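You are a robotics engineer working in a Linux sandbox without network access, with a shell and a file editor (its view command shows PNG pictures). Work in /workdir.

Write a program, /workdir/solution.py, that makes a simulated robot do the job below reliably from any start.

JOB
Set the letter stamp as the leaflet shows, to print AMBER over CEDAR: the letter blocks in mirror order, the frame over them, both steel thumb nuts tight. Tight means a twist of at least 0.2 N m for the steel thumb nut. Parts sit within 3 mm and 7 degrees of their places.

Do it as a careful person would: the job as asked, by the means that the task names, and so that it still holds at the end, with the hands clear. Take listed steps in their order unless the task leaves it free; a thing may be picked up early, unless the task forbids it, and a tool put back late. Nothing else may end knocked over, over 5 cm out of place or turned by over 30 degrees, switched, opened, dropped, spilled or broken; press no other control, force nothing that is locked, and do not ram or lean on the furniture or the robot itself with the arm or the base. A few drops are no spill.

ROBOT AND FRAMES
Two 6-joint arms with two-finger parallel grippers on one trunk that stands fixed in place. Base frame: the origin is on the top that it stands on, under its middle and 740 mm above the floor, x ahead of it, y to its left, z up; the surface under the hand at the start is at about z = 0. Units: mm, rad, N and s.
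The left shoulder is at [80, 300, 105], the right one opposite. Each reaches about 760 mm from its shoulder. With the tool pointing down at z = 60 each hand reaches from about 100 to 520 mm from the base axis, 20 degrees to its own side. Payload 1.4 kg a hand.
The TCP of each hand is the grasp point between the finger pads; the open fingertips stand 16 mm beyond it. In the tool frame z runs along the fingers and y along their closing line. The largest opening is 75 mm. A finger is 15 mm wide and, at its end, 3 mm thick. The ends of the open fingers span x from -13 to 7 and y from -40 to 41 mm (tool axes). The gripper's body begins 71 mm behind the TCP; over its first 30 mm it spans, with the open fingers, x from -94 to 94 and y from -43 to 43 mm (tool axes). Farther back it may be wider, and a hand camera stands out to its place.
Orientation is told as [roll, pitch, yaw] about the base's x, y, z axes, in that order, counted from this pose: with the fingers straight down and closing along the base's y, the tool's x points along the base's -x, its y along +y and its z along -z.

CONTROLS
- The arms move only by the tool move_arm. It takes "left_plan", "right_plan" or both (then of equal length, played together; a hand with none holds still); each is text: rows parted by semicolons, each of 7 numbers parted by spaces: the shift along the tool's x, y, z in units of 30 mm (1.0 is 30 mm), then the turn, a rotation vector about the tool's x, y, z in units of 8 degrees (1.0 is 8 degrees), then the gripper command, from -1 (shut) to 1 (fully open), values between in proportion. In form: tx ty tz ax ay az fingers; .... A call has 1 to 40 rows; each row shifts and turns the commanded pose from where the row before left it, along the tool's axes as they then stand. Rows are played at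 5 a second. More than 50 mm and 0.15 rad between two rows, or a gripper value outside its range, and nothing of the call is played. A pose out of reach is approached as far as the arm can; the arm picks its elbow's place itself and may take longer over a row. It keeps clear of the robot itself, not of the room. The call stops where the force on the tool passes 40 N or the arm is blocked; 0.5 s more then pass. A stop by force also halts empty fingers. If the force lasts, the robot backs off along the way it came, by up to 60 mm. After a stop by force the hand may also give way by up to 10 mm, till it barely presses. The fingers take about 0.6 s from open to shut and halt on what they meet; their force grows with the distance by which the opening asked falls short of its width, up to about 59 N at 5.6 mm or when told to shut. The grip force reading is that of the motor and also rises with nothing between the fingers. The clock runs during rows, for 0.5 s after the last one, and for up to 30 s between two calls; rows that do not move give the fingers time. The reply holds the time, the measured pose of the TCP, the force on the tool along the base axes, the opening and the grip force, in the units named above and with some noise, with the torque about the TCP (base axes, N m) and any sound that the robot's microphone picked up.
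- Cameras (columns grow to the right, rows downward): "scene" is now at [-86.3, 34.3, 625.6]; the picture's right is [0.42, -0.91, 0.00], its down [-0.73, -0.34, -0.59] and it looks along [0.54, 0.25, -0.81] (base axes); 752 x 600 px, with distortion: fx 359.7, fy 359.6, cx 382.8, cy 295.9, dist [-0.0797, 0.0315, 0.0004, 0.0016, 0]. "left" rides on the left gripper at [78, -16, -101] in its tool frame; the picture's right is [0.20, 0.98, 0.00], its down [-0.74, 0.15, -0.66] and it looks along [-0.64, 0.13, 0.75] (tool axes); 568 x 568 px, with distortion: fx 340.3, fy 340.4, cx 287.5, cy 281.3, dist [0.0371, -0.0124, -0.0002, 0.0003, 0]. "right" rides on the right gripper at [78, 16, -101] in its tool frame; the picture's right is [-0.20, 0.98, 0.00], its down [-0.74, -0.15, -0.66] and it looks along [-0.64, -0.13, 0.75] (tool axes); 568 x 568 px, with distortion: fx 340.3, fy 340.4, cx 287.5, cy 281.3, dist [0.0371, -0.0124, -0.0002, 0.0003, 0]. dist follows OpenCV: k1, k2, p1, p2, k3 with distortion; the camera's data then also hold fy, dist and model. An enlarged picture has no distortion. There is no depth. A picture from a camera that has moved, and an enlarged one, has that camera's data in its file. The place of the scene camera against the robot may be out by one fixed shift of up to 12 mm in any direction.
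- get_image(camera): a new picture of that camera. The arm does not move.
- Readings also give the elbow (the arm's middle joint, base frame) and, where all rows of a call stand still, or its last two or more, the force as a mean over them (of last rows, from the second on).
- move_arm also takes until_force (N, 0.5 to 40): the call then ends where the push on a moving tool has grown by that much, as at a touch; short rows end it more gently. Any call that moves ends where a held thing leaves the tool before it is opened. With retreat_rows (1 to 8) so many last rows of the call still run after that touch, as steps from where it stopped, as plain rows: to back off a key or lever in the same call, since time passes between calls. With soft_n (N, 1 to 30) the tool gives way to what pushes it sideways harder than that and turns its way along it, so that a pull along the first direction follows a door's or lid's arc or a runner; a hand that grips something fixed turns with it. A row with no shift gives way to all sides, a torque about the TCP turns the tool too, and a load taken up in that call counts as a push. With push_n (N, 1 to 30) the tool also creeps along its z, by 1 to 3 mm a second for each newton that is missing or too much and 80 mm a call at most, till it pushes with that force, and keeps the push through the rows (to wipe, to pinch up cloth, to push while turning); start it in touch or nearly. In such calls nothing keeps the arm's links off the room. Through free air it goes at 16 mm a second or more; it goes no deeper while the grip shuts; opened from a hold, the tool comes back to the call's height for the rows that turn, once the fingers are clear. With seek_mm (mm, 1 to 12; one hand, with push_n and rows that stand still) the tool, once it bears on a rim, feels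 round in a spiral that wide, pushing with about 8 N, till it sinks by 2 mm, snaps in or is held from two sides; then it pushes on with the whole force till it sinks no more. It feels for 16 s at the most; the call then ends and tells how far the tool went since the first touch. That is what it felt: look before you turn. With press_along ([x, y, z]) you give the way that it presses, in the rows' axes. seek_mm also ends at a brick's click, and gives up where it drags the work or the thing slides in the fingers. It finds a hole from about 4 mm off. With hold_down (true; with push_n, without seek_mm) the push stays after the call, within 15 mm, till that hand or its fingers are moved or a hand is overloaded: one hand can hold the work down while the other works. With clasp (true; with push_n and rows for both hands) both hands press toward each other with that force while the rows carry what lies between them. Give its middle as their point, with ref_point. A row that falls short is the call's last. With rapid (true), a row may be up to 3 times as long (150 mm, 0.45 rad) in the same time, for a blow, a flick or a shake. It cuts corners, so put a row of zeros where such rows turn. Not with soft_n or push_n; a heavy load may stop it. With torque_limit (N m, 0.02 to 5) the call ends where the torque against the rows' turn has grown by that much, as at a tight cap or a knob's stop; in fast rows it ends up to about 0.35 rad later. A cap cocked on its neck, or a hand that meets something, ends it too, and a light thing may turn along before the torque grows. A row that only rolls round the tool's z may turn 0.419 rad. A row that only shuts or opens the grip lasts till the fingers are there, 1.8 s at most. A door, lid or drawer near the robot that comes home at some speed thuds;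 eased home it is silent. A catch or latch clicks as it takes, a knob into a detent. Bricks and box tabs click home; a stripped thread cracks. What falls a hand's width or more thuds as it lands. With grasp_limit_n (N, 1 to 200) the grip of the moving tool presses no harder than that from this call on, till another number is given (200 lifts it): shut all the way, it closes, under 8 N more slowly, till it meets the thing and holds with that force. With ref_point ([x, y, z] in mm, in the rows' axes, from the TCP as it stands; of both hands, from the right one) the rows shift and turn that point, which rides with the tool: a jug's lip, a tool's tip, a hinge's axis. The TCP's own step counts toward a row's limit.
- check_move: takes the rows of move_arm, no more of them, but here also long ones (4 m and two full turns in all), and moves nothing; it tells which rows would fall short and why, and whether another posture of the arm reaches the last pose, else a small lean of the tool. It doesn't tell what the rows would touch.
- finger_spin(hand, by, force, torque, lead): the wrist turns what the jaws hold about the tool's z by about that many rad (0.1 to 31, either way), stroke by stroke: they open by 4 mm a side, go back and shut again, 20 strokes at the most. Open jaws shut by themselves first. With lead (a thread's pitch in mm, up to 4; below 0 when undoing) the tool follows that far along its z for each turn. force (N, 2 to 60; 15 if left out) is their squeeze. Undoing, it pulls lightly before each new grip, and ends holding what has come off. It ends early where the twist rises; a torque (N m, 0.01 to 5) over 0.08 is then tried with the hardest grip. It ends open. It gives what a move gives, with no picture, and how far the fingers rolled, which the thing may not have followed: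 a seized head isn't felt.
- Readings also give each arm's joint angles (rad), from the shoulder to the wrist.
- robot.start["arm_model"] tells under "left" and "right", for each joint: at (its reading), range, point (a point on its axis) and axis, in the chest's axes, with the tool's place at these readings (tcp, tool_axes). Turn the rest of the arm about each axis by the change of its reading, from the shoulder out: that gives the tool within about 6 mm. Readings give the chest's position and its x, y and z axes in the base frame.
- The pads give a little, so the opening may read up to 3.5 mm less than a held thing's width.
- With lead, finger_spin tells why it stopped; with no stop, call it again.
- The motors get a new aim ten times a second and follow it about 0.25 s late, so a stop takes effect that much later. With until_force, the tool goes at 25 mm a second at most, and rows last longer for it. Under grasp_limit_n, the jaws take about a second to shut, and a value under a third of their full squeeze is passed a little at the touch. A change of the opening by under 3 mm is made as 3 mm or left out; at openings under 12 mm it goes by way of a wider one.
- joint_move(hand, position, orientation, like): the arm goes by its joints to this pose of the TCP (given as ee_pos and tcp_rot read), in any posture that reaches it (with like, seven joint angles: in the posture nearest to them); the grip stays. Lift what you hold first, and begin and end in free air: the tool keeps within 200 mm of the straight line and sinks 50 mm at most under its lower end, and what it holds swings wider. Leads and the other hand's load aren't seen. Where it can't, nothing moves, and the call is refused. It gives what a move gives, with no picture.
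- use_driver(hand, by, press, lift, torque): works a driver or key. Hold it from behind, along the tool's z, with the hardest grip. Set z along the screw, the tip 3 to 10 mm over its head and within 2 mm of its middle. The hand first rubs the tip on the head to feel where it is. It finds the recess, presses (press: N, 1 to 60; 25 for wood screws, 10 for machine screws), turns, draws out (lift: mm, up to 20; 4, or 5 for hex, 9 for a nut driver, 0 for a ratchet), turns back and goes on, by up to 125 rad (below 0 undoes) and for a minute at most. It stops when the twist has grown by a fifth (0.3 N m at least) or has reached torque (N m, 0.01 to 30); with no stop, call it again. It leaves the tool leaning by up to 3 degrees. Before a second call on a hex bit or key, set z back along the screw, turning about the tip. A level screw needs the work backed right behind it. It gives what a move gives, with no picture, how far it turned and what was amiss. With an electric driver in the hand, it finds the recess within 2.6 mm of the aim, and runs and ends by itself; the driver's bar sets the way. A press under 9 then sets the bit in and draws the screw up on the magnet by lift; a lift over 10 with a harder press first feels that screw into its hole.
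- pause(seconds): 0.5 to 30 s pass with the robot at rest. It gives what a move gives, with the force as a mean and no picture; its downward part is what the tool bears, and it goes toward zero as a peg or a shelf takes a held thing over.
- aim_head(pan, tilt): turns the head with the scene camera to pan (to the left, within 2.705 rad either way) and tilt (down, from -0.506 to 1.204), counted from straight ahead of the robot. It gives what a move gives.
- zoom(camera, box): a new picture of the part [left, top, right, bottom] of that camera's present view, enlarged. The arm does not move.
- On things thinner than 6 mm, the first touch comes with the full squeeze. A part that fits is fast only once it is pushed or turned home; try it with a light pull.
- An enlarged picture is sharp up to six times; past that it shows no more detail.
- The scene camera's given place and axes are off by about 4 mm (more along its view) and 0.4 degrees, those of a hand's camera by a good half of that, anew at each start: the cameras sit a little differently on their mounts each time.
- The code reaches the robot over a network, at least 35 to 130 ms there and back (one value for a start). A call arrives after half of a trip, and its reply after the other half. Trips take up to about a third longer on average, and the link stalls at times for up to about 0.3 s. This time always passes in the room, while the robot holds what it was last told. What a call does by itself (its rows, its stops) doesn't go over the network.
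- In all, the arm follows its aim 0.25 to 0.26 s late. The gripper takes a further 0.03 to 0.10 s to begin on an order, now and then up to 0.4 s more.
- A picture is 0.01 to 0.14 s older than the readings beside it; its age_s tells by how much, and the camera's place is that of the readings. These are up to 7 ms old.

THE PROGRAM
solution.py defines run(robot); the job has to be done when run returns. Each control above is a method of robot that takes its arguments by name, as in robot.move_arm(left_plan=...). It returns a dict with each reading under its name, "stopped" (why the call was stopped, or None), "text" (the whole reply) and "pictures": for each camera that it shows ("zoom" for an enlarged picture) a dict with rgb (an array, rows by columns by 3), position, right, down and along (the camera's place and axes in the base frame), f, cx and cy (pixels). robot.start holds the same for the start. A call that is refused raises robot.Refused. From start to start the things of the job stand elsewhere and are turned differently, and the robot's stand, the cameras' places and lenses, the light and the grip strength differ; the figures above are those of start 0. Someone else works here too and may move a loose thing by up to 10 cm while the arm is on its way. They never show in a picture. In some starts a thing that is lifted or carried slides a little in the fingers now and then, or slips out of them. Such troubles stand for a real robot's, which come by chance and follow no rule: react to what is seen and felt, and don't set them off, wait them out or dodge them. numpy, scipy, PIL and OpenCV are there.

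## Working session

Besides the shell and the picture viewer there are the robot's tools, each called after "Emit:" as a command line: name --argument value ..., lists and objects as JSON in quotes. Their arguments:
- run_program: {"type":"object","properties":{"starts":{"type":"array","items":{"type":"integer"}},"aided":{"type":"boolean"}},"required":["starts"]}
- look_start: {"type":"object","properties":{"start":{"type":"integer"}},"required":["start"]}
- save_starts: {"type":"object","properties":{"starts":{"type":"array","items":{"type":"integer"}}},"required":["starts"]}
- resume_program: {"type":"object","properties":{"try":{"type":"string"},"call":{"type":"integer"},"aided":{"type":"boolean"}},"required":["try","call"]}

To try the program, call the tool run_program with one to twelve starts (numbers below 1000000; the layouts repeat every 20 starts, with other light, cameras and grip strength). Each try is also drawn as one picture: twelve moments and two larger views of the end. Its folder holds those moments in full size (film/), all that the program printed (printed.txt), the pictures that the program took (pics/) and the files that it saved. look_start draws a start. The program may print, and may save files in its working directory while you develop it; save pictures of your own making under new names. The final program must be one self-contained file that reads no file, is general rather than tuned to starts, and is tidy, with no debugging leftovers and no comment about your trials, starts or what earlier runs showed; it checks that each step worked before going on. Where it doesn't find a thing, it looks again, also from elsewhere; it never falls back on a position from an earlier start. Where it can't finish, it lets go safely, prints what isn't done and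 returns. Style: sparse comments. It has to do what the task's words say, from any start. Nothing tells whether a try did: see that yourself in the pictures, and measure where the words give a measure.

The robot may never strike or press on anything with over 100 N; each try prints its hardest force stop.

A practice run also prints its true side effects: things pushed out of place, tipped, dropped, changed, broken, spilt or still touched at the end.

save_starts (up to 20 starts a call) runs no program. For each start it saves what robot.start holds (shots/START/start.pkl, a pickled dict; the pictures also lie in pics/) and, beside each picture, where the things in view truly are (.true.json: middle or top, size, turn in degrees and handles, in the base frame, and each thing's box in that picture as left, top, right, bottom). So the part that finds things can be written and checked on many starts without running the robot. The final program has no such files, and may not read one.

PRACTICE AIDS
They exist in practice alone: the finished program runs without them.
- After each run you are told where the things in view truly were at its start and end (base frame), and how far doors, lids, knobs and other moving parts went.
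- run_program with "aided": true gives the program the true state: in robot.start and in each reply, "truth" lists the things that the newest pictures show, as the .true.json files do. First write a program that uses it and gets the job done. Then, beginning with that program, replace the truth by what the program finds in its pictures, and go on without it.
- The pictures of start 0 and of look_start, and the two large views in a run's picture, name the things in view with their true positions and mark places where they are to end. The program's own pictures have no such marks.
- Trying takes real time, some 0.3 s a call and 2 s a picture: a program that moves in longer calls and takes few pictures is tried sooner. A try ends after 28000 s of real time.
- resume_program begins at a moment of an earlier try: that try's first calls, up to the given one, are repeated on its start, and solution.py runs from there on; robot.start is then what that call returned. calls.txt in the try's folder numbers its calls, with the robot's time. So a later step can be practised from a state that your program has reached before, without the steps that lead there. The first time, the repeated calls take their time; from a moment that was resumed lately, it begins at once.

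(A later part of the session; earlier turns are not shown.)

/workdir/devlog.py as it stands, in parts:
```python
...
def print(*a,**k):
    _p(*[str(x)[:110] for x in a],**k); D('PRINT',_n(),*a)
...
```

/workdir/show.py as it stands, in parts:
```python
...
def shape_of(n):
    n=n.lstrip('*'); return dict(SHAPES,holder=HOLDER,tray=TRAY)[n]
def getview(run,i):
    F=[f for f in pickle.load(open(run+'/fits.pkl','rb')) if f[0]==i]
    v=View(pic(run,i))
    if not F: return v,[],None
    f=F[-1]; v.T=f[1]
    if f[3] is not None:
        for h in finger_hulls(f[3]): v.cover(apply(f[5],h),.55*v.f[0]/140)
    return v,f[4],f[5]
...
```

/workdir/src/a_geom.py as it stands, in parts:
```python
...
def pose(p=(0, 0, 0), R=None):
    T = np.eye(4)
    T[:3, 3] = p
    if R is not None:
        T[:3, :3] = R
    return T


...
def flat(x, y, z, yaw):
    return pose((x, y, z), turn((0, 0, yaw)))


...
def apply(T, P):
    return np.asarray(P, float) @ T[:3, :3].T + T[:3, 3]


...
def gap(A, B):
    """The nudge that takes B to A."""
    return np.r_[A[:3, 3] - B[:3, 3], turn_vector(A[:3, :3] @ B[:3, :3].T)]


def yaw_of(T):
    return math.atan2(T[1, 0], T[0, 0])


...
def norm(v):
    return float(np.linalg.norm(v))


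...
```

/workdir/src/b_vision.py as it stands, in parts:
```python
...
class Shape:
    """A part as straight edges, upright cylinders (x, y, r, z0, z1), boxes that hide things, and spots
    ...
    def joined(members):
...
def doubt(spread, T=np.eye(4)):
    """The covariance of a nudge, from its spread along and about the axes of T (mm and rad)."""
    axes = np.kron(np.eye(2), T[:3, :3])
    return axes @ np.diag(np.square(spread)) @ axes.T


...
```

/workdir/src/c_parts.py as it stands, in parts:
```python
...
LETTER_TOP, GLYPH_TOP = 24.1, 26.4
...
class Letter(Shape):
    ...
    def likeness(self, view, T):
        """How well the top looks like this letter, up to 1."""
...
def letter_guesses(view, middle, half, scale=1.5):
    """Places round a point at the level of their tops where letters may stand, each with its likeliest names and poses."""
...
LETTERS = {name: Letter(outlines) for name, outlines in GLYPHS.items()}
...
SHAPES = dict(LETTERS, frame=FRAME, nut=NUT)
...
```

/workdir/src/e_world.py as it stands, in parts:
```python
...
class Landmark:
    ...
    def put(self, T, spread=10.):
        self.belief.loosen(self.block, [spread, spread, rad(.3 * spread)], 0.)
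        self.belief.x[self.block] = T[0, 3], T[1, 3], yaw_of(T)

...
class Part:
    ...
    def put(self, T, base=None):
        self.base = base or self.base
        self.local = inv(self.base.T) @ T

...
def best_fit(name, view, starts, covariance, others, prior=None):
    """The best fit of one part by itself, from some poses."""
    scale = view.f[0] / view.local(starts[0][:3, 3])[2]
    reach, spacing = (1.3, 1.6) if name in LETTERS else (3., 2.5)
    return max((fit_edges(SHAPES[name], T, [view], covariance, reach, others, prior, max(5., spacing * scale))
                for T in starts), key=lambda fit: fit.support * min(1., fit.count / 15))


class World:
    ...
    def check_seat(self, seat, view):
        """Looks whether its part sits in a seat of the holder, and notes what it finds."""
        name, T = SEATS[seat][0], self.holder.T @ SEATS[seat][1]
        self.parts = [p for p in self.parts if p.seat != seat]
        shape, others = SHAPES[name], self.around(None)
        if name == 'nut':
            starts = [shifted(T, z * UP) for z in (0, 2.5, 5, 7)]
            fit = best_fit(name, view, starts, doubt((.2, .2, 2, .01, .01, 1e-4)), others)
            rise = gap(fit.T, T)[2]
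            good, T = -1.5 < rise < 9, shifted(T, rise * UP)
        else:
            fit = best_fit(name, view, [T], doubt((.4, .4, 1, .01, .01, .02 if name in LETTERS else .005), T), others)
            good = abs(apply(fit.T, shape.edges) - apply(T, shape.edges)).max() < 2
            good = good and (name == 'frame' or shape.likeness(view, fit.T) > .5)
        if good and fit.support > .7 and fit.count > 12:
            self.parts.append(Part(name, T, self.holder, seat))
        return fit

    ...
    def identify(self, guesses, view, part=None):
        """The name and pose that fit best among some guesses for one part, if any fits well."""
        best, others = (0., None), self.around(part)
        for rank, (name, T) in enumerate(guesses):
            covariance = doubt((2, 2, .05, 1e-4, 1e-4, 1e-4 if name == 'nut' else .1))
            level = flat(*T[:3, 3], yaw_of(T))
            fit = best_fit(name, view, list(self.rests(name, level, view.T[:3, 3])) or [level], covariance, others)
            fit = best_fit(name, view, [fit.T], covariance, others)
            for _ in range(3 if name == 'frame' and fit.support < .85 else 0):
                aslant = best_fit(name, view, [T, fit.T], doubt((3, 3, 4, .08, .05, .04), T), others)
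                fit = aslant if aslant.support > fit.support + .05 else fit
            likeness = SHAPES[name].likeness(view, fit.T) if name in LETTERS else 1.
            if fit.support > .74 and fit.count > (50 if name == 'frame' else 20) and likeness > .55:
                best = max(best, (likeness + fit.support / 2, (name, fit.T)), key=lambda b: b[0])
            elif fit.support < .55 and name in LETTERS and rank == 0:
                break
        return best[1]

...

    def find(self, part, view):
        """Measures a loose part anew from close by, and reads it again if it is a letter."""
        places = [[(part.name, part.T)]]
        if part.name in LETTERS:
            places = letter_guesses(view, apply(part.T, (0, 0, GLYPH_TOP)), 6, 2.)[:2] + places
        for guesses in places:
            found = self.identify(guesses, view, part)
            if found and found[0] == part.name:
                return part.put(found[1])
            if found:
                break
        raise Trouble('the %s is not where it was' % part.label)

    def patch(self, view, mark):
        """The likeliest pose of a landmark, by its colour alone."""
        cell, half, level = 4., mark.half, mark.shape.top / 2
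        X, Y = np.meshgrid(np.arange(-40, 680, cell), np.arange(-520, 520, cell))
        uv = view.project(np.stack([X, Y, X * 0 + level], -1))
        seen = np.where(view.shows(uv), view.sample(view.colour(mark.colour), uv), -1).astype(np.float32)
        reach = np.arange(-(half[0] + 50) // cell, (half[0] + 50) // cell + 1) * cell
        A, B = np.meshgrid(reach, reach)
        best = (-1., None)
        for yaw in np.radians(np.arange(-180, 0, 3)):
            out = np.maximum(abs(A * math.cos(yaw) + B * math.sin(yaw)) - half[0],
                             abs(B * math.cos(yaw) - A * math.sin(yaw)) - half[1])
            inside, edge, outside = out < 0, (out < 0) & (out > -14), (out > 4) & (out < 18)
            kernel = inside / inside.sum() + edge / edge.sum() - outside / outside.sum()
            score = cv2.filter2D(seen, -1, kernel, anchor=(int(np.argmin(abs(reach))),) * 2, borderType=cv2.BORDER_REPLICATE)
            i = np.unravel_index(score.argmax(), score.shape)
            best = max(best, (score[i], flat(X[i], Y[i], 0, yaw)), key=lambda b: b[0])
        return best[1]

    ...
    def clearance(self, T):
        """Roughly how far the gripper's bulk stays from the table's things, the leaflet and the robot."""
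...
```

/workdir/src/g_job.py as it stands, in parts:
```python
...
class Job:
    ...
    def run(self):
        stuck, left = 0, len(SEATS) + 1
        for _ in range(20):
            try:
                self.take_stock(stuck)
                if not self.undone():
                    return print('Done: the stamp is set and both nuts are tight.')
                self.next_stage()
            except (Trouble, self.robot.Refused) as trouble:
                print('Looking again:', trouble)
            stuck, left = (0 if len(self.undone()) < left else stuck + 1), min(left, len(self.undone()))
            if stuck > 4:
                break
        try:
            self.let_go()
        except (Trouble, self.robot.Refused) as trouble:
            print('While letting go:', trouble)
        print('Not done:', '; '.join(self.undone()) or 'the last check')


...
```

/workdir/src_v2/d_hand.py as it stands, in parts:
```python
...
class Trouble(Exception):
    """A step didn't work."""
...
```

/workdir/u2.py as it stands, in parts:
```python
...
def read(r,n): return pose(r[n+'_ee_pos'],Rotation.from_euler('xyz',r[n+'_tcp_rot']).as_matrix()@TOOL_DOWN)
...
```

```bash
cd /workdir && cat src/f_plan.py; cat devlog.py; cat replay.py; cat build.sh sm.sh lg.sh multi.py show.py
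```

```text
# ---------------------------------------------------------------- grips and routes

CLEAR = 52.
LEANS = (0, -7, 7, -14, 14, -21, 21)


class Grip:
    """A way to hold a part: the tool's pose in the part's axes, with the fingertips at a height."""

    def __init__(self, width, height, yaw, lean, offset=.8):
        self.width, self.opening, self.cost = width, min(75., width + 12), (lean / 12) ** 2
        self.T = hand_down(0, 0, height, rad(yaw)) @ pose(R=turn((0, rad(lean), 0))) @ pose((offset, 0, -TIP))


def letter_grips(yaws=(0, 90, 180, 270), neighbours=()):
    """The fingers have to pass the letter's neighbours on the sides given."""
    profile = np.concatenate([np.linspace((7.3, 0, TIP), (7.9, 0, -14), 30),
                              np.linspace((-5.7, 0, TIP), (-26.5, 0, -14), 30)])
    grips = []
    for yaw, lean, offset in itertools.product(yaws, LEANS, (1.2, 3.5, -.5) if neighbours else (1.2,)):
        grip = Grip(13 if yaw % 180 else 15, LETTER_TOP - 10.3, yaw, lean, offset)
        grip.cost += abs(offset - 1.2) / 8
        P = apply(grip.T, profile)
        for side in neighbours:
            reach = (side * P[P[:, 2] < LETTER_TOP - 3.3, 0]).max()
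            grip.cost += 2 * max(0., reach - (PITCH - 7.3)) ** 2 + 2 * (side * grip.T[0, 0] > 0)
        grips.append(grip)
    return grips


def frame_grips(room):
    """The fingertips reach below the frame as far as there is room under it."""
    return [Grip(2 * FRAME_HALF[1], 6.5 * abs(math.sin(rad(lean))) - min(4.5, room - .8), yaw, lean)
            for yaw in (0, 180) for lean in range(-24, 25, 4)]


NUT_GRIPS = [Grip(25.4, NUT_BOSS + 1.5, yaw, lean) for yaw in range(0, 360, 30) for lean in LEANS]


class Leg:
    """One carry: which hand takes the part how, and where to."""

    def __init__(self, cost=math.inf, hand=None, grip=None, goal=None, last=True):
        self.cost, self.hand, self.grip, self.goal, self.last = cost, hand, grip, goal, last


class Planner:
    def __init__(self, world):
        self.world = world

    def strain(self, hand, T, rise=26.):
        """The cost of working at T: high near the joints' limits and near other things."""
        if hand.chain.solve(T)[1] < -.1:
            return math.inf
        M = hand.command(T)
        margin = min(hand.chain.solve(shifted(M, z * UP))[1] for z in (-3, rise))
        if margin < .045:
            return math.inf
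        return (max(0., .2 - margin) / .08) ** 2 + (max(0., 20 - self.world.clearance(T)) / 7) ** 2

    @staticmethod
    def crowding(T, grip, others):
        """The cost of the fingers' coming near other parts as they close at T."""
        P = np.concatenate([(FINGER + (0, width / 2, 0)) * (1, side, 1) for width in (grip.width, grip.opening) for side in (-1, 1)])
        return 3 * max(0., 2.5 - others.distance(apply(T, P))) ** 2

    def leg(self, part, start, goals, grips, busy, limit=math.inf):
        best, others = Leg(limit), self.world.around(part)
        for hand, grip in itertools.product(self.world.hands, sorted(grips, key=lambda g: g.cost)):
            cost = grip.cost + 3. * (busy not in (None, hand))
            cost += self.strain(hand, start @ grip.T) if cost < best.cost else 0
            cost += self.crowding(start @ grip.T, grip, others) if cost < best.cost else 0
            for goal in goals:
                total = cost + .3 * norm(gap(goal, start)[3:])
                total += self.strain(hand, goal @ grip.T) if total < best.cost else 0
                if total < best.cost:
                    best = Leg(total, hand, grip, goal)
        return best

    def route(self, part, goals, grips, any_grips, busy):
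        """The next leg towards one of the goals; it may be to a stop where the part is gripped anew."""
        best = self.leg(part, part.T, goals, grips, busy)
        for angle in (-90, 90, -120, 120, -60, 60, -150, 150) if best.cost > 10 and part.name in LETTERS else ():
            stop = part.T @ flat(0, 0, 0, rad(angle))
            first = self.leg(part, part.T, [stop], any_grips, busy, best.cost - 9)
            if first.hand:
                second = self.leg(part, stop, goals, grips, first.hand, best.cost - 9 - first.cost)
                if second.hand:
                    best = Leg(first.cost + 9 + second.cost, first.hand, first.grip, stop, False)
        return best

    def stroke(self, nut, busy):
        """The hand that can turn a nut best, and the yaws between which it can."""
        best = (0., None, 0., 0.)
        for hand in self.world.hands:
            yaws, run = hand.polar(nut)[0] + np.radians(np.arange(-105, 106, 5)), []
            for yaw in yaws:
                run = run + [yaw] if self.strain(hand, flat(*nut[:3, 3], yaw) @ NUT_GRIPS[0].T, 14) < 4 else []
                if run:
                    merit = min(run[-1] - run[0], 3.) + .5 * (hand is busy)
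                    best = max(best, (merit, hand, run[-1], max(run[0], run[-1] - 3.3)), key=lambda b: b[0])
        return best[1:]


import pickle, time as _time
np.set_printoptions(precision=2,suppress=True,linewidth=200)
_LOG=open('dev.txt','w')
def D(*a): _p(*a,file=_LOG,flush=True)
_p=print
def print(*a,**k):
    _p(*[str(x)[:110] for x in a],**k); D('PRINT',_n(),*a)
U6=np.array([1,1,1,57.3,57.3,57.3])
ARM_MODEL={'left': {'at': [0.00419, 0.43459, 0.0, 1.26693, 1.43484, 1.56573, 0.00855], 'range': [[-2.58309, 3.01942], [-1.53589, 2.05949], [0.0, 0.0], [0.03491, 3.05433], [-1.53589, 1.53589], [0.03491, 3.10669], [-2.05949, 2.05949]], 'point': [[60.0, 300.0, -40.9], [80.0, 299.9, 0.0], [80.0, 299.9, 0.0], [191.2, 299.4, 239.5], [441.9, 298.4, 267.0], [481.8, 298.2, 193.2], [442.5, 298.2, 157.7]], 'axis': [[0.0, 0.0, -1.0], [0.0042, 1.0, 0.0], [0.0, 0.0, 0.0], [0.0042, 1.0, 0.0], [0.0042, 1.0, 0.0], [1.0, -0.0042, 0.0052], [-0.0051, 0.005, 1.0]], 'slides': [False, False, False, False, False, False, False], 'tcp': [399.1, 297.4, 26.5], 'tool_axes': [[-1.0, -0.0045, -0.0051], [-0.0044, 1.0, -0.0051], [0.0051, -0.005, -1.0]]}, 'right': {'at': [0.00384, 0.43406, 0.0, 1.27077, 1.43292, 1.56661, 0.00803], 'range': [[-2.58309, 3.01942], [-1.53589, 2.05949], [0.0, 0.0], [0.03491, 3.05433], [-1.53589, 1.53589], [0.03491, 3.10669], [-2.05949, 2.05949]], 'point': [[60.0, -300.0, -40.9], [80.0, -299.9, 0.0], [80.0, -299.9, 0.0], [191.0, -299.5, 239.6], [441.8, -298.5, 266.3], [481.6, -298.3, 192.4], [442.3, -298.4, 157.0]], 'axis': [[0.0, 0.0, 1.0], [-0.0039, 1.0, 0.0], [0.0, 0.0, 0.0], [-0.0039, 1.0, 0.0], [-0.0039, 1.0, 0.0], [-1.0, -0.0039, -0.0038], [0.0037, 0.0042, -1.0]], 'slides': [False, False, False, False, False, False, False], 'tcp': [398.7, -297.6, 25.8], 'tool_axes':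 [[-1.0, 0.0042, -0.0037], [0.0042, 1.0, 0.0043], [0.0037, 0.0042, -1.0]]}}
class Logged:
    def __init__(s,robot):
        s._r=robot; s.start=dict({'arm_model':ARM_MODEL},**robot.start); s.Refused=robot.Refused; s.log=[('start',{},s.strip(robot.start))]; s.pics=0
    def strip(s,r):
        r=dict(r); r['pictures']={c:{k:v for k,v in p.items() if k!='rgb'} for c,p in r.get('pictures',{}).items()}
        return r
    def __getattr__(s,n):
        def f(**k):
            try: r=getattr(s._r,n)(**k)
            except s._r.Refused as e:
                s.log.append((n,k,{'refused':str(e)})); D('REFUSED',n,e); raise
            s.log.append((n,k,s.strip(r)))
            if r.get('pictures'): s.pics+=1
            if r.get('stopped') or 'out of reach' in r['text']: D('  STOP',len(s.log)-1,r.get('stopped'),r['text'][:150].replace('\n',' | '))
            for line in r['text'].split('\n'):
                if 'sound' in line.lower() or 'heard' in line.lower(): D('  HEARD',len(s.log)-1,line)
            return r
        return f
_R=[None]; _FITS=[]
def _n(): return len(_R[0].log)-1
def _wrap(cls,name,after):
    old=getattr(cls,name,None)
    if old is None: return
    def new(self,*a,**k):
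        r=old(self,*a,**k); after(self,r,*a,**k); return r
    setattr(cls,name,new)
_sight=World.sight
def sight(self,eye,view,mark,without=None):
    L=mark.T; V=eye.place(view).T; t=_time.process_time(); r=_sight(self,eye,view,mark,without)
    D('  [%d] sight'%_n(),getattr(eye,'side','head'),mark.name,None if r is None else (gap(r.T,L)*U6,round(r.support,2),r.count),round(_time.process_time()-t,1))
    _FITS.append((_n(),view.T,view.lens,getattr(eye,'width',None),[(p.name,p.T) for p in self.parts+[self.holder,self.tray]],eye.T))
    return r
World.sight=sight
def _note(self,view,hand,extra=()):
    if _FITS and _FITS[-1][0]==_n(): _FITS.pop()
    _FITS.append((_n(),view.T,view.lens,getattr(hand,'width',None),[(p.name,p.T) for p in self.parts+[self.holder,self.tray]],getattr(hand,'T',None)))
def _inh(self,r,part,view,standing=False):
    D('  [%d] in_hand'%_n(),part.name,'standing' if standing else '',gap(part.local,part.gripped)*U6,round(r.support,2),r.count); _note(self,view,part.base)
_wrap(World,'in_hand',_inh)
def _seat(self,r,seat,view):
    ok=self.seated(seat) is not None
    if ok or r.support>.55 or view.lens=='close': D('  [%d] seat'%_n(),seat,SEATS[seat][0],ok,gap(r.T,self.holder.T@SEATS[seat][1])*U6,round(r.support,2),r.count,round(SHAPES[SEATS[seat][0]].likeness(view,r.T),2) if seat<10 else '')
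_wrap(World,'check_seat',_seat)
_find=World.find
def find(self,part,view):
    T=part.T; t=_time.process_time(); _find(self,part,view); D('  [%d] find'%_n(),part.name,gap(part.T,T)*U6,round(_time.process_time()-t,1))
World.find=find
def _gather(self,r,view,*a):
    D('  [%d] gather'%_n(),''.join(p.name if len(p.name)==1 else p.name[0] for p in self.parts),dict(self.missing())); _note(self,view,None)
_wrap(World,'gather',_gather)
def _survey(self,r,*a):
    D('  survey',' '.join('%s(%.1f,%.1f,%.1f,%.0f)'%(p.name,*p.T[:3,3],deg(yaw_of(p.T))) for p in self.parts+[self.holder,self.tray]))
_wrap(World,'survey',_survey)
def _report(self,*a):
    if isinstance(a[0],str): return D('  [%d]'%_n(),*[round(x,2) if isinstance(x,float) else x[:40] if isinstance(x,str) else x for x in a])
    miss,after=a; R=self.holder.T[:3,:3].T
    D('   try',R@miss[:3],miss[3:]*57,'->',R@after[:3],after[3:]*57,self.hand.reply[self.hand.side+'_wrist_force'])
Job.report=_report
_route=Planner.route
_take=Job.take
def take(self,hand,part,grip):
    D('TAKE',_n(),part.name,hand.side,'lean %.0f'%deg(math.acos(-grip.T[2,2]))); _take(self,hand,part,grip)
Job.take=take
_sd=Job.set_down
def set_down(self,part,*a):
    D('DOWN',_n(),part.name,'slid %.1f'%part.slid()); _sd(self,part,*a)
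Job.set_down=set_down
_wrap(Job,'leave',lambda s,r,part,*a:D('SET',_n(),part.name))
_wrap(Job,'tighten',lambda s,r,*a:D('TIGHT',_n()))
_wrap(World,'orient',lambda s,r,v:D('  [%d] orient'%_n(),s.oriented,deg(yaw_of(s.holder.T))))
_wrap(Job,'settle',lambda s,r,*a,**k:D('  [%d] settled'%_n(),r*U6))
_wrap(Hand,'find_fingers',lambda s,r:D('fingers',s.side,r,gap(s.mount,np.eye(4))*U6))
_wrap(Hand,'grip',lambda s,r,*a,**k:D('  [%d] grip'%_n(),s.width,r))
_run=run
def run(robot):
    r=_R[0]=Logged(robot)
    try: _run(r)
    finally:
        pickle.dump(r.log,open('log.pkl','wb')); pickle.dump(_FITS,open('fits.pkl','wb'))
        _p('calls',len(r.log),'pics',r.pics)
"""replay.py RUN [extra.py]: runs the present sources on the logged replies of a run"""
import sys,glob,os
import dev
class Fake:
    class Refused(Exception): pass
    def __init__(s,run):
        s.run=run; s.log=dev.load(run); s.i=0; s.start=dict(s.log[0][2])
    def __getattr__(s,n):
        def f(**k):
            s.i+=1
            if s.i>=len(s.log) or s.log[s.i][0]!=n: raise SystemExit('replay ends at %d: %s'%(s.i,n))
            r=dict(s.log[s.i][2])
            if r.get('pictures'): r['pictures']={list(r['pictures'])[0]:dev.pic(s.run,s.i)}
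            return r
        return f
if __name__=='__main__':
    run=os.path.abspath('runs/'+sys.argv[1])
    src=''.join(open(f).read() for f in sorted(glob.glob('src/*.py'))+['devlog.py']+sys.argv[2:])
    os.makedirs('/tmp/rp',exist_ok=True); os.chdir('/tmp/rp'); open('sol.py','w').write(src)
    g={'__name__':'sol'}; exec(compile(src,'sol.py','exec'),g); g['run'](Fake(run))
#!/bin/sh
cd /workdir; cat src/*.py > solution.py
if [ "$1" != final ]; then cat devlog.py "$@" >> solution.py; fi
python -c "import ast;ast.parse(open('solution.py').read())"
#!/bin/sh
for r in "$@"; do echo; printf "== $r "; awk '/^   try/{n++} /^TAKE/{printf "%s",substr($4,1,1)} /^DOWN/{printf "{down %s %s %s}",$2,$3,$5; n=0} /^SET/{printf "%s%s ",$3,(n>1?"(" n ")":""); n=0} /\] stroke/{printf "."} /^TIGHT/{printf "T "} /^PRINT|STOP|HEARD|REFUSED/{print "\n   " substr($0,1,110)}' runs/$r/dev.txt; done; echo
#!/bin/sh
# lg.sh run n : tidy tail
tail -n ${2:-12} runs/$1/dev.txt | sed 's/array//g; s/np.float64//g; s/  */ /g; s/(the readings.*//; s/([(]*\[/[/g' | cut -c1-140
"""multi.py scale half cols run:idx ... (negative idx: no overlay)"""
from show import *
scale=float(sys.argv[1]); half=int(sys.argv[2]); cols=int(sys.argv[3]); ims=[]; run=None
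for a in sys.argv[4:]:
    if ':' in a: run,a=a.split(':')
    ims.append(show('runs/'+run,abs(int(a)),scale,half,int(a)>0))
sheet(ims,'/tmp/a.png',cols,[a[-6:] for a in sys.argv[4:]])
"""show.py run out scale half  idx... : overlays round the fingertips"""
import sys
exec(''.join(open(f).read() for f in sorted(__import__('glob').glob('src/*.py'))))
from dev import *
def shape_of(n):
    n=n.lstrip('*'); return dict(SHAPES,holder=HOLDER,tray=TRAY)[n]
def getview(run,i):
    F=[f for f in pickle.load(open(run+'/fits.pkl','rb')) if f[0]==i]
    v=View(pic(run,i))
    if not F: return v,[],None
    f=F[-1]; v.T=f[1]
    if f[3] is not None:
        for h in finger_hulls(f[3]): v.cover(apply(f[5],h),.55*v.f[0]/140)
    return v,f[4],f[5]
def show(run,i,scale,half,over=True,gain=1.3):
    v,parts,T=getview(run,i); v.rgb=pic(run,i)['rgb'].astype(np.float32)*gain
    items=[(shape_of(n),U,Shape.joined([(shape_of(m),W) for m,W in parts if W is not U and m!=n[1:] and not m.startswith("*")])) for n,U in parts if "*"+n not in dict(parts)]
    im=draw(v,items if over else [],scale)
    if half and T is not None:
        u,w=v.project(apply(T,(0,0,20))); u,w=int(u*scale),int(w*scale); h=int(half*scale)
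        im=im[max(0,w-h):w+h,max(0,u-h):u+h]
    return im
if __name__=='__main__':
    run=sys.argv[1]; scale=float(sys.argv[2]); half=int(sys.argv[3]); I=sys.argv[4:]
    sheet([show('runs/'+run,abs(int(i)),scale,half,int(i)>0) for i in I],'/tmp/a.png',3 if len(I)!=4 else 2,I)
```

```bash
cd /workdir && ./sm.sh 024_start27; grep -n "TAKE" runs/024_start27/dev.txt | tail -8; sed -n '/TAKE 16[0-9]/,+12p' runs/024_start27/dev.txt | cut -c1-150 | head -30; cat dev.py | head -50
```

```text
== 024_start27 lA lM lB lE lR lC lE l
   PRINT 168 Looking again: the letter D is not where it was
l
   PRINT 183 Looking again: the letter D is not where it was
l
   PRINT 198 Looking again: the letter D is not where it was
l
   PRINT 213 Looking again: the letter D is not where it was
l
   PRINT 228 Looking again: the letter D is not where it was
l
   PRINT 243 Looking again: the letter D is not where it was

   PRINT 247 Not done: the letter R is not in its place; the letter A is not in its place; the letter D is not in

139:TAKE 128 C left lean 0
160:TAKE 147 E left lean 21
181:TAKE 166 D left lean 7
197:TAKE 179 D left lean 7
214:TAKE 194 D left lean 7
232:TAKE 209 D left lean 7
249:TAKE 224 D left lean 7
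266:TAKE 239 D left lean 7
TAKE 166 D left lean 7
  [168] sight left tray (array([ 0.73, -0.73,  0.66, -0.3 , -0.1 , -0.01]), 0.94, 284) 0.1
PRINT 168 Looking again: the letter D is not where it was
  [176] sight head tray (array([-0.42, -3.47,  0.99, -0.1 , -0.  , -0.04]), 0.97, 211) 0.2
  [177] sight head holder (array([-0.55,  0.48,  0.06, -0.03,  0.08,  0.03]), 0.88, 425) 0.4
  [177] seat 0 R True [ 0.23 -0.21  0.58  0.03  0.16  0.27] 0.97 120 0.89
  [177] seat 1 E True [ 0.    0.27  0.34 -0.16 -0.05 -0.11] 0.92 88 0.9
  [177] seat 2 B True [ 0.19 -0.15  0.63  0.36  0.06  0.31] 0.97 111 0.92
  [177] seat 3 M True [ 0.03  0.11  0.33 -0.14 -0.07  0.55] 0.96 91 0.92
  [177] seat 4 A True [-0.05  0.15 -0.01 -0.08 -0.02 -0.1 ] 0.98 71 0.93
  [177] seat 7 D False [ 0.24  0.08  0.81 -0.22  0.22  0.24] 0.64 105 -0.11
  [177] seat 8 E True [ 0.12  0.28  0.66 -0.17  0.06  0.15] 0.98 108 0.95
  [177] seat 9 C True [-0.06  0.22  0.02 -0.14 -0.09 -0.12] 0.98 69 0.89
import pickle, json, glob, os, numpy as np, cv2
from PIL import Image
np.set_printoptions(precision=2,suppress=True,linewidth=200)
def load(run):
    log=pickle.load(open(f'{run}/log.pkl','rb'))
    return log
def pic(run,i,log=None):
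    f=glob.glob(f'{run}/pics/{i:03d}_*.png')[0]
    p=json.load(open(f[:-4]+'.json'))
    p={k:(np.array(v) if isinstance(v,list) else v) for k,v in p.items()}
    p['rgb']=np.array(Image.open(f).convert('RGB'))
    return p
def draw(view,items,scale=1,col=(0,255,0)):
    im=np.clip(view.rgb,0,255).astype(np.uint8)
    im=cv2.resize(im,None,fx=scale,fy=scale,interpolation=cv2.INTER_CUBIC)
    for it in items:
        shape,T=it[:2]
        P,h=shape.marks(view,T,it[2] if len(it)>2 else ())
        R=T[:3,:3];t=T[:3,3]
        a=view.project((P-h*.5)@R.T+t); b=view.project((P+h*.5)@R.T+t)
        for p,q in zip(a,b):
            cv2.line(im,tuple(np.rint(((p+.5)*scale-.5)*16).astype(int)),tuple(np.rint(((q+.5)*scale-.5)*16).astype(int)),col,1,cv2.LINE_AA,4)
    return im
def sheet(ims,out,cols=3,labels=None):
    w=max(i.shape[1] for i in ims);h=max(i.shape[0] for i in ims)
    W=np.zeros((h*((len(ims)+cols-1)//cols),w*cols,3),np.uint8)
    for k,i in enumerate(ims):
        i=np.ascontiguousarray(i if i.ndim==3 else np.dstack([i]*3))
        if labels is not None: cv2.putText(i,str(labels[k]),(3,14),0,.5,(255,0,0),1)
        W[h*(k//cols):h*(k//cols)+i.shape[0],w*(k%cols):w*(k%cols)+i.shape[1]]=i
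    Image.fromarray(W).save(out)
_maps={}
def pic(run,i):
    if run not in _maps:
        log=load(run)
        files=[f for f in sorted(glob.glob(f'{run}/pics/*.png'),key=lambda f:int(os.path.basename(f).split('_')[0])) if not os.path.basename(f).startswith('000')]
        idx=[i for i,l in enumerate(log) if i and l[2].get('pictures')]
        assert len(idx)==len(files),(len(idx),len(files))
        _maps[run]=(dict(zip(idx,files)),log)
    m,log=_maps[run]
    p=dict(list(log[i][2]['pictures'].values())[0])
    p['rgb']=np.array(Image.open(m[i]).convert('RGB'))
    return p
```

```bash
cd /workdir && cat > w14.py <<'E'
from show import *
run='runs/024_start27'; i=int(sys.argv[1])
v,parts,T=getview(run,i)
D=[U for n,U in parts if n=='D'][0]
others=Shape.joined([(shape_of(m),W) for m,W in parts if m!='D' and m!='tray'])
pl=letter_guesses(v,apply(D,(0,0,GLYPH_TOP)),6,2.)
for g in pl:
    print([(n,np.round(gap(U,D)*[1,1,1,57,57,57],1)[[0,1,5]]) for n,U in g])
cov=doubt((2,2,.05,1e-4,1e-4,.1))
for n,U in [('D',D)]+(pl[0] if pl else []):
    U=flat(*U[:2,3],6.2,yaw_of(U))
    f=best_fit(n,v,[U],cov,others); f=best_fit(n,v,[f.T],cov,others)
    print(n,gap(f.T,D)*[1,1,1,57,57,57],f.support,f.count,SHAPES[n].likeness(v,f.T))
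E
python w14.py 168 && python multi.py 3 90 2 024_start27:168 -168
```

```text
[('B', array([-1. , -1. , 84.8])), ('M', array([-0. , -0. , -4.7])), ('M', array([ -0. ,  -0. , 174.4])), ('M', array([  -0.5,   -0. , -168.8]))]
[('L', array([ 3. ,  9.5, 84.8])), ('L', array([ 3.5,  9.5, 99.8])), ('L', array([ 3.5,  8.5, 69.9])), ('P', array([ 3. ,  8.5, -4.7]))]
[('L', array([-7. ,  6.5, 10.2])), ('L', array([-8. ,  6.5, -4.7])), ('L', array([-7. ,  6.5, 84.8])), ('P', array([ -7. ,   6.5, -94.2]))]
[('P', array([ -15.5,   16. , -139. ])), ('L', array([-14.5,  17. , -49.5])), ('A', array([-16.5,  17. ,  69.9])), ('A', array([-16.5,  17. , -79.3]))]
D [-0.25  0.17  0.    0.    0.    0.74] 0.9394161666616412 95 0.6762690819550538
B [ 0.48 -0.54  0.    0.    0.   90.56] 0.6319952719440802 92 0.41975868168941144
M [-0.35  0.23  0.    0.   -0.    0.8 ] 0.824868327657618 97 0.5959667171402698
M [  -0.33    0.21    0.     -0.      0.   -178.41] 0.8284681096887025 97 0.6075500740151113
M [  -0.34    0.22    0.      0.      0.   -178.31] 0.8331158881992254 97 0.606488642850659
```

View /tmp/a.png

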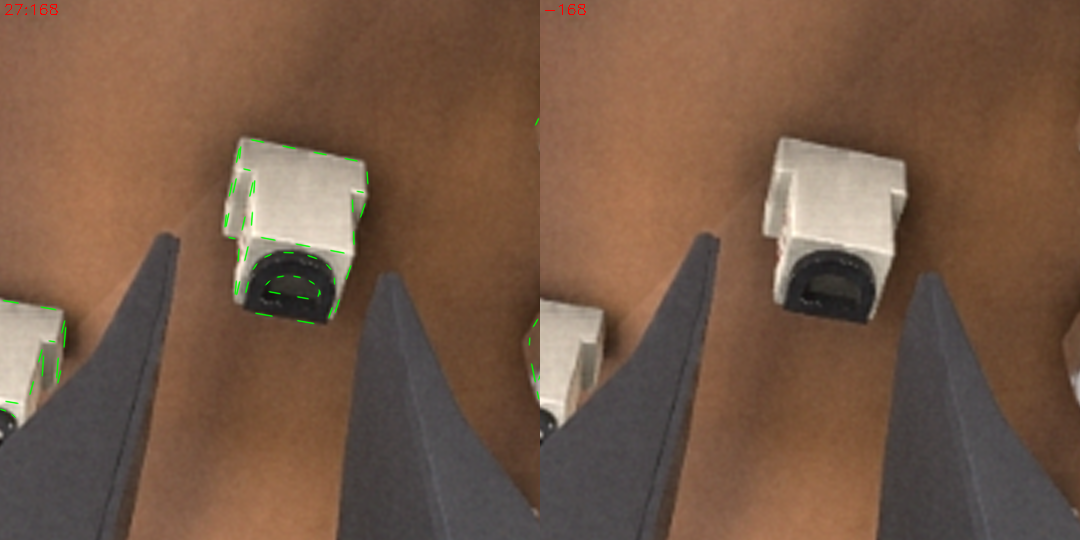

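```bash
cd /workdir && python - <<'E'
import re
p='src/e_world.py'; s=open(p).read()
old=s[s.index("    def find(self, part, view):"):s.index("    def patch(self, view, mark):")]
new='''    def find(self, part, view):
        """Measures a loose part anew from close by, and reads it again if it is a letter."""
        guesses = [(part.name, part.T)]
        for place in letter_guesses(view, apply(part.T, (0, 0, GLYPH_TOP)), 6, 2.)[:1] if part.name in LETTERS else ():
            guesses = place + guesses + [(part.name, pose(place[0][1][:3, 3], part.T[:3, :3]))]
        found = self.identify(guesses, view, part) or self.identify([(part.name, part.T)], view, part)
        if not found or found[0] != part.name:
            raise Trouble('the %s is not where it was' % part.label)
        part.put(found[1])

'''
s=s.replace(old,new)
s=s.replace("best = max(best, (likeness + fit.support / 2, (name, fit.T)), key=lambda b: b[0])",
"""expected = part is not None and name == part.name and norm(gap(fit.T, part.T)[3:]) < .5
                best = max(best, (likeness + fit.support + .1 * expected, (name, fit.T)), key=lambda b: b[0])""")
s=s.replace("if good and fit.support > .7 and fit.count > 12:","if good and fit.support > (.6 if name == 'nut' else .7) and fit.count > 12:")
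open(p,'w').write(s)
p='src/f_plan.py'; s=open(p).read()
s=s.replace("""        self.world = world

    def strain(self, hand, T, rise=26.):
        \"\"\"The cost of working at T: high near the joints' limits and near other things.\"\"\"""","""        self.world, self.setbacks = world, []

    def strain(self, hand, T, rise=26.):
        \"\"\"The cost of working at T: high near the joints' limits, near other things and where it went wrong before.\"\"\"""")
s=s.replace("""        return (max(0., .2 - margin) / .08) ** 2 + (max(0., 20 - self.world.clearance(T)) / 7) ** 2""",
"""        again = sum(norm(gap(U, T)[:2]) < 12 and norm(gap(U, T)[3:]) < .09 for U in self.setbacks)
        return (max(0., .2 - margin) / .08) ** 2 + (max(0., 20 - self.world.clearance(T)) / 7) ** 2 + 3 * again""")
open(p,'w').write(s)
p='src/g_job.py'; s=open(p).read()
s=s.replace("""                print('Looking again:', trouble)
""","""                print('Looking again:', trouble)
                self.planner.setbacks += [self.hand.T] if self.hand else []
""")
open(p,'w').write(s)
E
./build.sh && timeout 500 python replay.py 024_start27 2>&1 | tail -3; tail -4 /tmp/rp/dev.txt | cut -c1-150
```

```text
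calls 170 pics 82
replay ends at 170: get_image
SET 166 E
TAKE 166 D left lean 7
  [168] sight left tray (array([ 0.73, -0.73,  0.66, -0.3 , -0.1 , -0.01]), 0.94, 284) 0.1
  [168] find D [-0.25  0.17  0.    0.    0.    0.74] 0.8
```

Emit:
run_program --starts '[28,29,30,31]'

```text
start 28: the program ran to its end; ended at 1583 s after 809 calls; force stops 0; side effects: none; picture: runs/025_start28/film.png
truly, at the start (base frame, mm): brass letter holder middle [207.0, 205.0, 21.0], turned 92.0 degrees; letter a middle [363.0, 269.0, 19.0], turned -93.0 degrees; letter a middle [360.0, 227.0, 19.0], turned -93.0 degrees; letter b middle [358.0, 186.0, 19.0], turned -93.0 degrees; letter c middle [356.0, 144.0, 19.0], turned -93.0 degrees; letter d middle [353.0, 102.0, 19.0], turned -93.0 degrees; letter e middle [351.0, 60.0, 19.0], turned -93.0 degrees; letter e middle [348.0, 18.0, 19.0], turned -93.0 degrees; letter m middle [314.0, 188.0, 19.0], turned -93.0 degrees; letter r middle [309.0, 104.0, 19.0], turned -93.0 degrees; letter r middle [307.0, 62.0, 19.0], turned -93.0 degrees; locking frame middle [417.0, 200.0, 21.0], turned -93.0 degrees; steel thumb nut middle [410.0, 82.0, 14.0], turned 87.0 degrees; steel thumb nut middle [407.0, 24.0, 14.0], turned 87.0 degrees; letter k middle [319.0, 272.0, 19.0], turned -93.0 degrees; letter l middle [317.0, 230.0, 19.0], turned -93.0 degrees
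truly, at the end (base frame, mm): brass letter holder middle [207.0, 206.0, 21.0], turned 93.0 degrees; letter a middle [225.0, 191.0, 25.0], turned 93.0 degrees; letter a middle [188.0, 236.0, 25.0], turned 93.0 degrees; letter b middle [190.0, 204.0, 25.0], turned 93.0 degrees; letter c middle [223.0, 238.0, 25.0], turned 94.0 degrees; letter d middle [224.0, 207.0, 25.0], turned 93.0 degrees; letter e middle [191.0, 189.0, 25.0], turned 93.0 degrees; letter e middle [223.0, 222.0, 25.0], turned 94.0 degrees; letter m middle [189.0, 220.0, 25.0], turned 94.0 degrees; letter r middle [192.0, 173.0, 25.0], turned 93.0 degrees; letter r middle [226.0, 175.0, 25.0], turned 93.0 degrees; locking frame middle [207.0, 206.0, 24.0], turned 94.0 degrees; steel thumb nut middle [211.0, 142.0, 35.0], turned 13.0 degrees; steel thumb nut middle [203.0, 269.0, 35.0], turned -141.0 degrees; letter k middle [319.0, 272.0, 19.0], turned -93.0 degrees; letter l middle [317.0, 230.0, 19.0], turned -93.0 degrees
Looking again: the left hand stopped: out of reach
Done: the stamp is set and both nuts are tight.
calls 810 pics 272

start 29: the program ran to its end; ended at 1487 s after 721 calls; force stops 0; side effects: none; picture: runs/025_start29/film.png
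truly, at the start (base frame, mm): brass letter holder middle [198.0, 38.0, 21.0], turned 95.0 degrees; letter a middle [350.0, 277.0, 19.0], turned -89.0 degrees; letter a middle [351.0, 235.0, 19.0], turned -89.0 degrees; letter b middle [351.0, 193.0, 19.0], turned -89.0 degrees; letter c middle [352.0, 151.0, 19.0], turned -89.0 degrees; letter d middle [352.0, 109.0, 19.0], turned -89.0 degrees; letter e middle [353.0, 67.0, 19.0], turned -89.0 degrees; letter e middle [354.0, 26.0, 19.0], turned -89.0 degrees; letter m middle [307.0, 193.0, 19.0], turned -89.0 degrees; letter r middle [308.0, 109.0, 19.0], turned -89.0 degrees; letter r middle [309.0, 67.0, 19.0], turned -89.0 degrees; locking frame middle [409.0, 212.0, 21.0], turned -89.0 degrees; steel thumb nut middle [411.0, 94.0, 14.0], turned 91.0 degrees; steel thumb nut middle [411.0, 36.0, 14.0], turned 91.0 degrees; end cup middle [373.0, -260.0, 11.0], turned -90.0 degrees; mould pipe middle [383.0, -175.0, 50.0], turned -90.0 degrees
truly, at the end (base frame, mm): brass letter holder middle [209.0, 37.0, 21.0], turned 100.0 degrees; letter a middle [229.0, 24.0, 25.0], turned 100.0 degrees; letter a middle [187.0, 64.0, 25.0], turned 100.0 degrees; letter b middle [193.0, 34.0, 25.0], turned 100.0 degrees; letter c middle [220.0, 70.0, 25.0], turned 101.0 degrees; letter d middle [226.0, 39.0, 25.0], turned 100.0 degrees; letter e middle [195.0, 18.0, 25.0], turned 100.0 degrees; letter e middle [223.0, 55.0, 25.0], turned 100.0 degrees; letter m middle [190.0, 49.0, 25.0], turned 100.0 degrees; letter r middle [198.0, 3.0, 25.0], turned 100.0 degrees; letter r middle [231.0, 9.0, 25.0], turned 100.0 degrees; locking frame middle [210.0, 37.0, 24.0], turned -80.0 degrees; steel thumb nut middle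 [220.0, -26.0, 35.0], turned 84.0 degrees; steel thumb nut middle [198.0, 100.0, 35.0], turned 82.0 degrees; cross divider middle [246.0, 440.0, 29.0], turned -90.0 degrees; cross divider middle [280.0, 440.0, 29.0], turned -90.0 degrees
Looking again: the holder is not where it was
Looking again: the holder is not where it was
Looking again: the holder is not where it was
Done: the stamp is set and both nuts are tight.
calls 722 pics 284

start 30: the program ran to its end; ended at 1605 s after 820 calls; force stops 0; side effects: none; picture: runs/025_start30/film.png
truly, at the start (base frame, mm): brass letter holder middle [174.0, -24.0, 21.0], turned -35.0 degrees; letter a middle [400.0, 112.0, 19.0], turned -94.0 degrees; letter a middle [397.0, 70.0, 19.0], turned -94.0 degrees; letter b middle [394.0, 28.0, 19.0], turned -94.0 degrees; letter c middle [391.0, -14.0, 19.0], turned -94.0 degrees; letter d middle [388.0, -56.0, 19.0], turned -94.0 degrees; letter e middle [385.0, -98.0, 19.0], turned -94.0 degrees; letter e middle [383.0, -140.0, 19.0], turned -94.0 degrees; letter m middle [350.0, 31.0, 19.0], turned -94.0 degrees; letter r middle [344.0, -53.0, 19.0], turned -94.0 degrees; letter r middle [342.0, -95.0, 19.0], turned -94.0 degrees; locking frame middle [453.0, 42.0, 21.0], turned -94.0 degrees; steel thumb nut middle [445.0, -76.0, 14.0], turned 86.0 degrees; steel thumb nut middle [441.0, -134.0, 14.0], turned 86.0 degrees; mould pipe middle [433.0, -225.0, 50.0], turned -90.0 degrees; mould pipe middle [343.0, -225.0, 50.0], turned -90.0 degrees
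truly, at the end (base frame, mm): brass letter holder middle [185.0, -16.0, 21.0], turned -47.0 degrees; letter a middle [162.0, -16.0, 25.0], turned -47.0 degrees; letter a middle [219.0, -27.0, 25.0], turned -47.0 degrees; letter b middle [198.0, -4.0, 25.0], turned -47.0 degrees; letter c middle [194.0, -51.0, 25.0], turned -47.0 degrees; letter d middle [173.0, -28.0, 25.0], turned -47.0 degrees; letter e middle [187.0, 7.0, 25.0], turned -47.0 degrees; letter e middle [184.0, -39.0, 25.0], turned -47.0 degrees; letter m middle [209.0, -15.0, 25.0], turned -47.0 degrees; letter r middle [152.0, -5.0, 25.0], turned -47.0 degrees; letter r middle [177.0, 19.0, 25.0], turned -47.0 degrees; locking frame middle [185.0, -16.0, 24.0], turned 133.0 degrees; steel thumb nut middle [229.0, -63.0, 35.0], turned 109.0 degrees; steel thumb nut middle [142.0, 31.0, 35.0], turned 82.0 degrees; cross divider middle [228.0, 390.0, 29.0], turned -90.0 degrees; cross divider middle [262.0, 390.0, 29.0], turned -90.0 degrees
Looking again: the letter B is not where it was
Looking again: the letter B does not sit in its place
Looking again: the frame does not sit in its place
Looking again: the frame does not sit in its place
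Looking again: the frame does not sit in its place
Looking again: the frame is not where it was
Looking again: the nut is not on its stud
Done: the stamp is set and both nuts are tight.
calls 821 pics 317

start 31: the program ran to its end; ended at 568 s after 219 calls; force stops 0; side effects: none; picture: runs/025_start31/film.png
truly, at the start (base frame, mm): brass letter holder middle [246.0, 77.0, 21.0], turned -78.0 degrees; letter a middle [393.0, 52.0, 19.0], turned -88.0 degrees; letter a middle [395.0, 10.0, 19.0], turned -88.0 degrees; letter b middle [396.0, -32.0, 19.0], turned -88.0 degrees; letter c middle [397.0, -74.0, 19.0], turned -88.0 degrees; letter d middle [399.0, -116.0, 19.0], turned -88.0 degrees; letter e middle [400.0, -158.0, 19.0], turned -88.0 degrees; letter e middle [402.0, -200.0, 19.0], turned -88.0 degrees; letter m middle [352.0, -34.0, 19.0], turned -88.0 degrees; letter r middle [355.0, -118.0, 19.0], turned -88.0 degrees; letter r middle [356.0, -160.0, 19.0], turned -88.0 degrees; locking frame middle [454.0, -13.0, 21.0], turned -88.0 degrees; steel thumb nut middle [457.0, -131.0, 14.0], turned 92.0 degrees; steel thumb nut middle [459.0, -188.0, 14.0], turned 92.0 degrees; long divider middle [398.0, 290.0, 29.0], turned -90.0 degrees; mould pipe middle [433.0, -325.0, 50.0], turned -90.0 degrees
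truly, at the end (base frame, mm): brass letter holder middle [246.0, 77.0, 21.0], turned -78.0 degrees; letter a middle [393.0, 52.0, 19.0], turned -88.0 degrees; letter a middle [395.0, 10.0, 19.0], turned -88.0 degrees; letter b middle [397.0, -33.0, 19.0], turned -145.0 degrees; letter c middle [397.0, -74.0, 19.0], turned -88.0 degrees; letter d middle [399.0, -116.0, 19.0], turned -88.0 degrees; letter e middle [259.0, 96.0, 25.0], turned -78.0 degrees; letter e middle [402.0, -200.0, 19.0], turned -88.0 degrees; letter m middle [352.0, -34.0, 19.0], turned -88.0 degrees; letter r middle [256.0, 112.0, 25.0], turned -77.0 degrees; letter r middle [356.0, -160.0, 19.0], turned -88.0 degrees; locking frame middle [454.0, -13.0, 21.0], turned -88.0 degrees; steel thumb nut middle [457.0, -131.0, 14.0], turned 92.0 degrees; steel thumb nut middle [459.0, -188.0, 14.0], turned 92.0 degrees; mould pipe middle [253.0, -325.0, 50.0], turned -90.0 degrees; cross divider middle [262.0, 290.0, 29.0], turned -90.0 degrees
Looking again: the tray is not where it was
Looking again: the tray is not where it was
Looking again: the letter B was not gripped
Looking again: the tray is not where it was
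Looking again: the tray is not where it was
Looking again: the letter B is not where it was
Looking again: the letter B was not gripped
Looking again: the tray is not where it was
Not done: the letter B is not in its place; the letter M is not in its place; the letter A is not in its place; the lett
calls 220 pics 98
```

```bash
cd /workdir; ./sm.sh 025_start28 025_start29 025_start30 025_start31
```

```text
== 025_start28 l
     STOP 24 None clock: 63.0 | left_ee_pos: [196.8, 174.6, 78.7] | left_tcp_rot: [-0.086, 0.168, 1.606] | left_w

   PRINT 24 Looking again: the left hand stopped: out of reach
{down 34 R 0.0}lR(2) l{down 88 E 0.0}lE lB lM lA lC lE lD lA(2) l{down 291 R 0.0}lR lframe lnut .............
     STOP 484 stopped in row 8 (left hand): the torque grew by the amount asked; the commanded pose is now the me
.T lnut ..................................................
     STOP 779 stopped in row 6 (left hand): the torque grew by the amount asked; the commanded pose is now the me
.T 
   PRINT 809 Done: the stamp is set and both nuts are tight.

== 025_start29 lR l{down 47 E 0.0}lE lB lM lA l{down 165 R 0.0}lR lA lD l{down 262 E 0.0}rE lC lframe lnut .............
     STOP 495 stopped in row 11 (left hand): the torque grew by the amount asked; the commanded pose is now the m
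.T lnut ........
   PRINT 595 Looking again: the holder is not where it was

   PRINT 610 Looking again: the holder is not where it was

   PRINT 629 Looking again: the holder is not where it was
.......
     STOP 699 stopped in row 6 (left hand): the torque grew by the amount asked; the commanded pose is now the me
.T 
   PRINT 721 Done: the stamp is set and both nuts are tight.

== 025_start30 rR rE r
   PRINT 55 Looking again: the letter B is not where it was
r
   PRINT 91 Looking again: the letter B does not sit in its place
lM(2) lA lR lA rD rE rC r
   PRINT 285 Looking again: the frame does not sit in its place
r
   PRINT 324 Looking again: the frame does not sit in its place
r
   PRINT 360 Looking again: the frame does not sit in its place
l
   PRINT 376 Looking again: the frame is not where it was
rframe(4) rnut ..........................
     STOP 637 stopped in row 4 (right hand): the torque grew by the amount asked; the commanded pose is now the m
.T rnut .......
   PRINT 736 Looking again: the nut is not on its stud
......
     STOP 793 stopped in row 10 (left hand): the torque grew by the amount asked; the commanded pose is now the m
.T 
   PRINT 820 Done: the stamp is set and both nuts are tight.

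== 025_start31 r
   PRINT 15 Looking again: the tray is not where it was
r
   PRINT 30 Looking again: the tray is not where it was
lR rE r{down 108 B 0.0}r
   PRINT 122 Looking again: the letter B was not gripped
l
   PRINT 138 Looking again: the tray is not where it was
l
   PRINT 155 Looking again: the tray is not where it was
r
   PRINT 177 Looking again: the letter B is not where it was
r
   PRINT 198 Looking again: the letter B was not gripped
l
   PRINT 214 Looking again: the tray is not where it was

   PRINT 219 Not done: the letter B is not in its place; the letter M is not in its place; the letter A is not in
```

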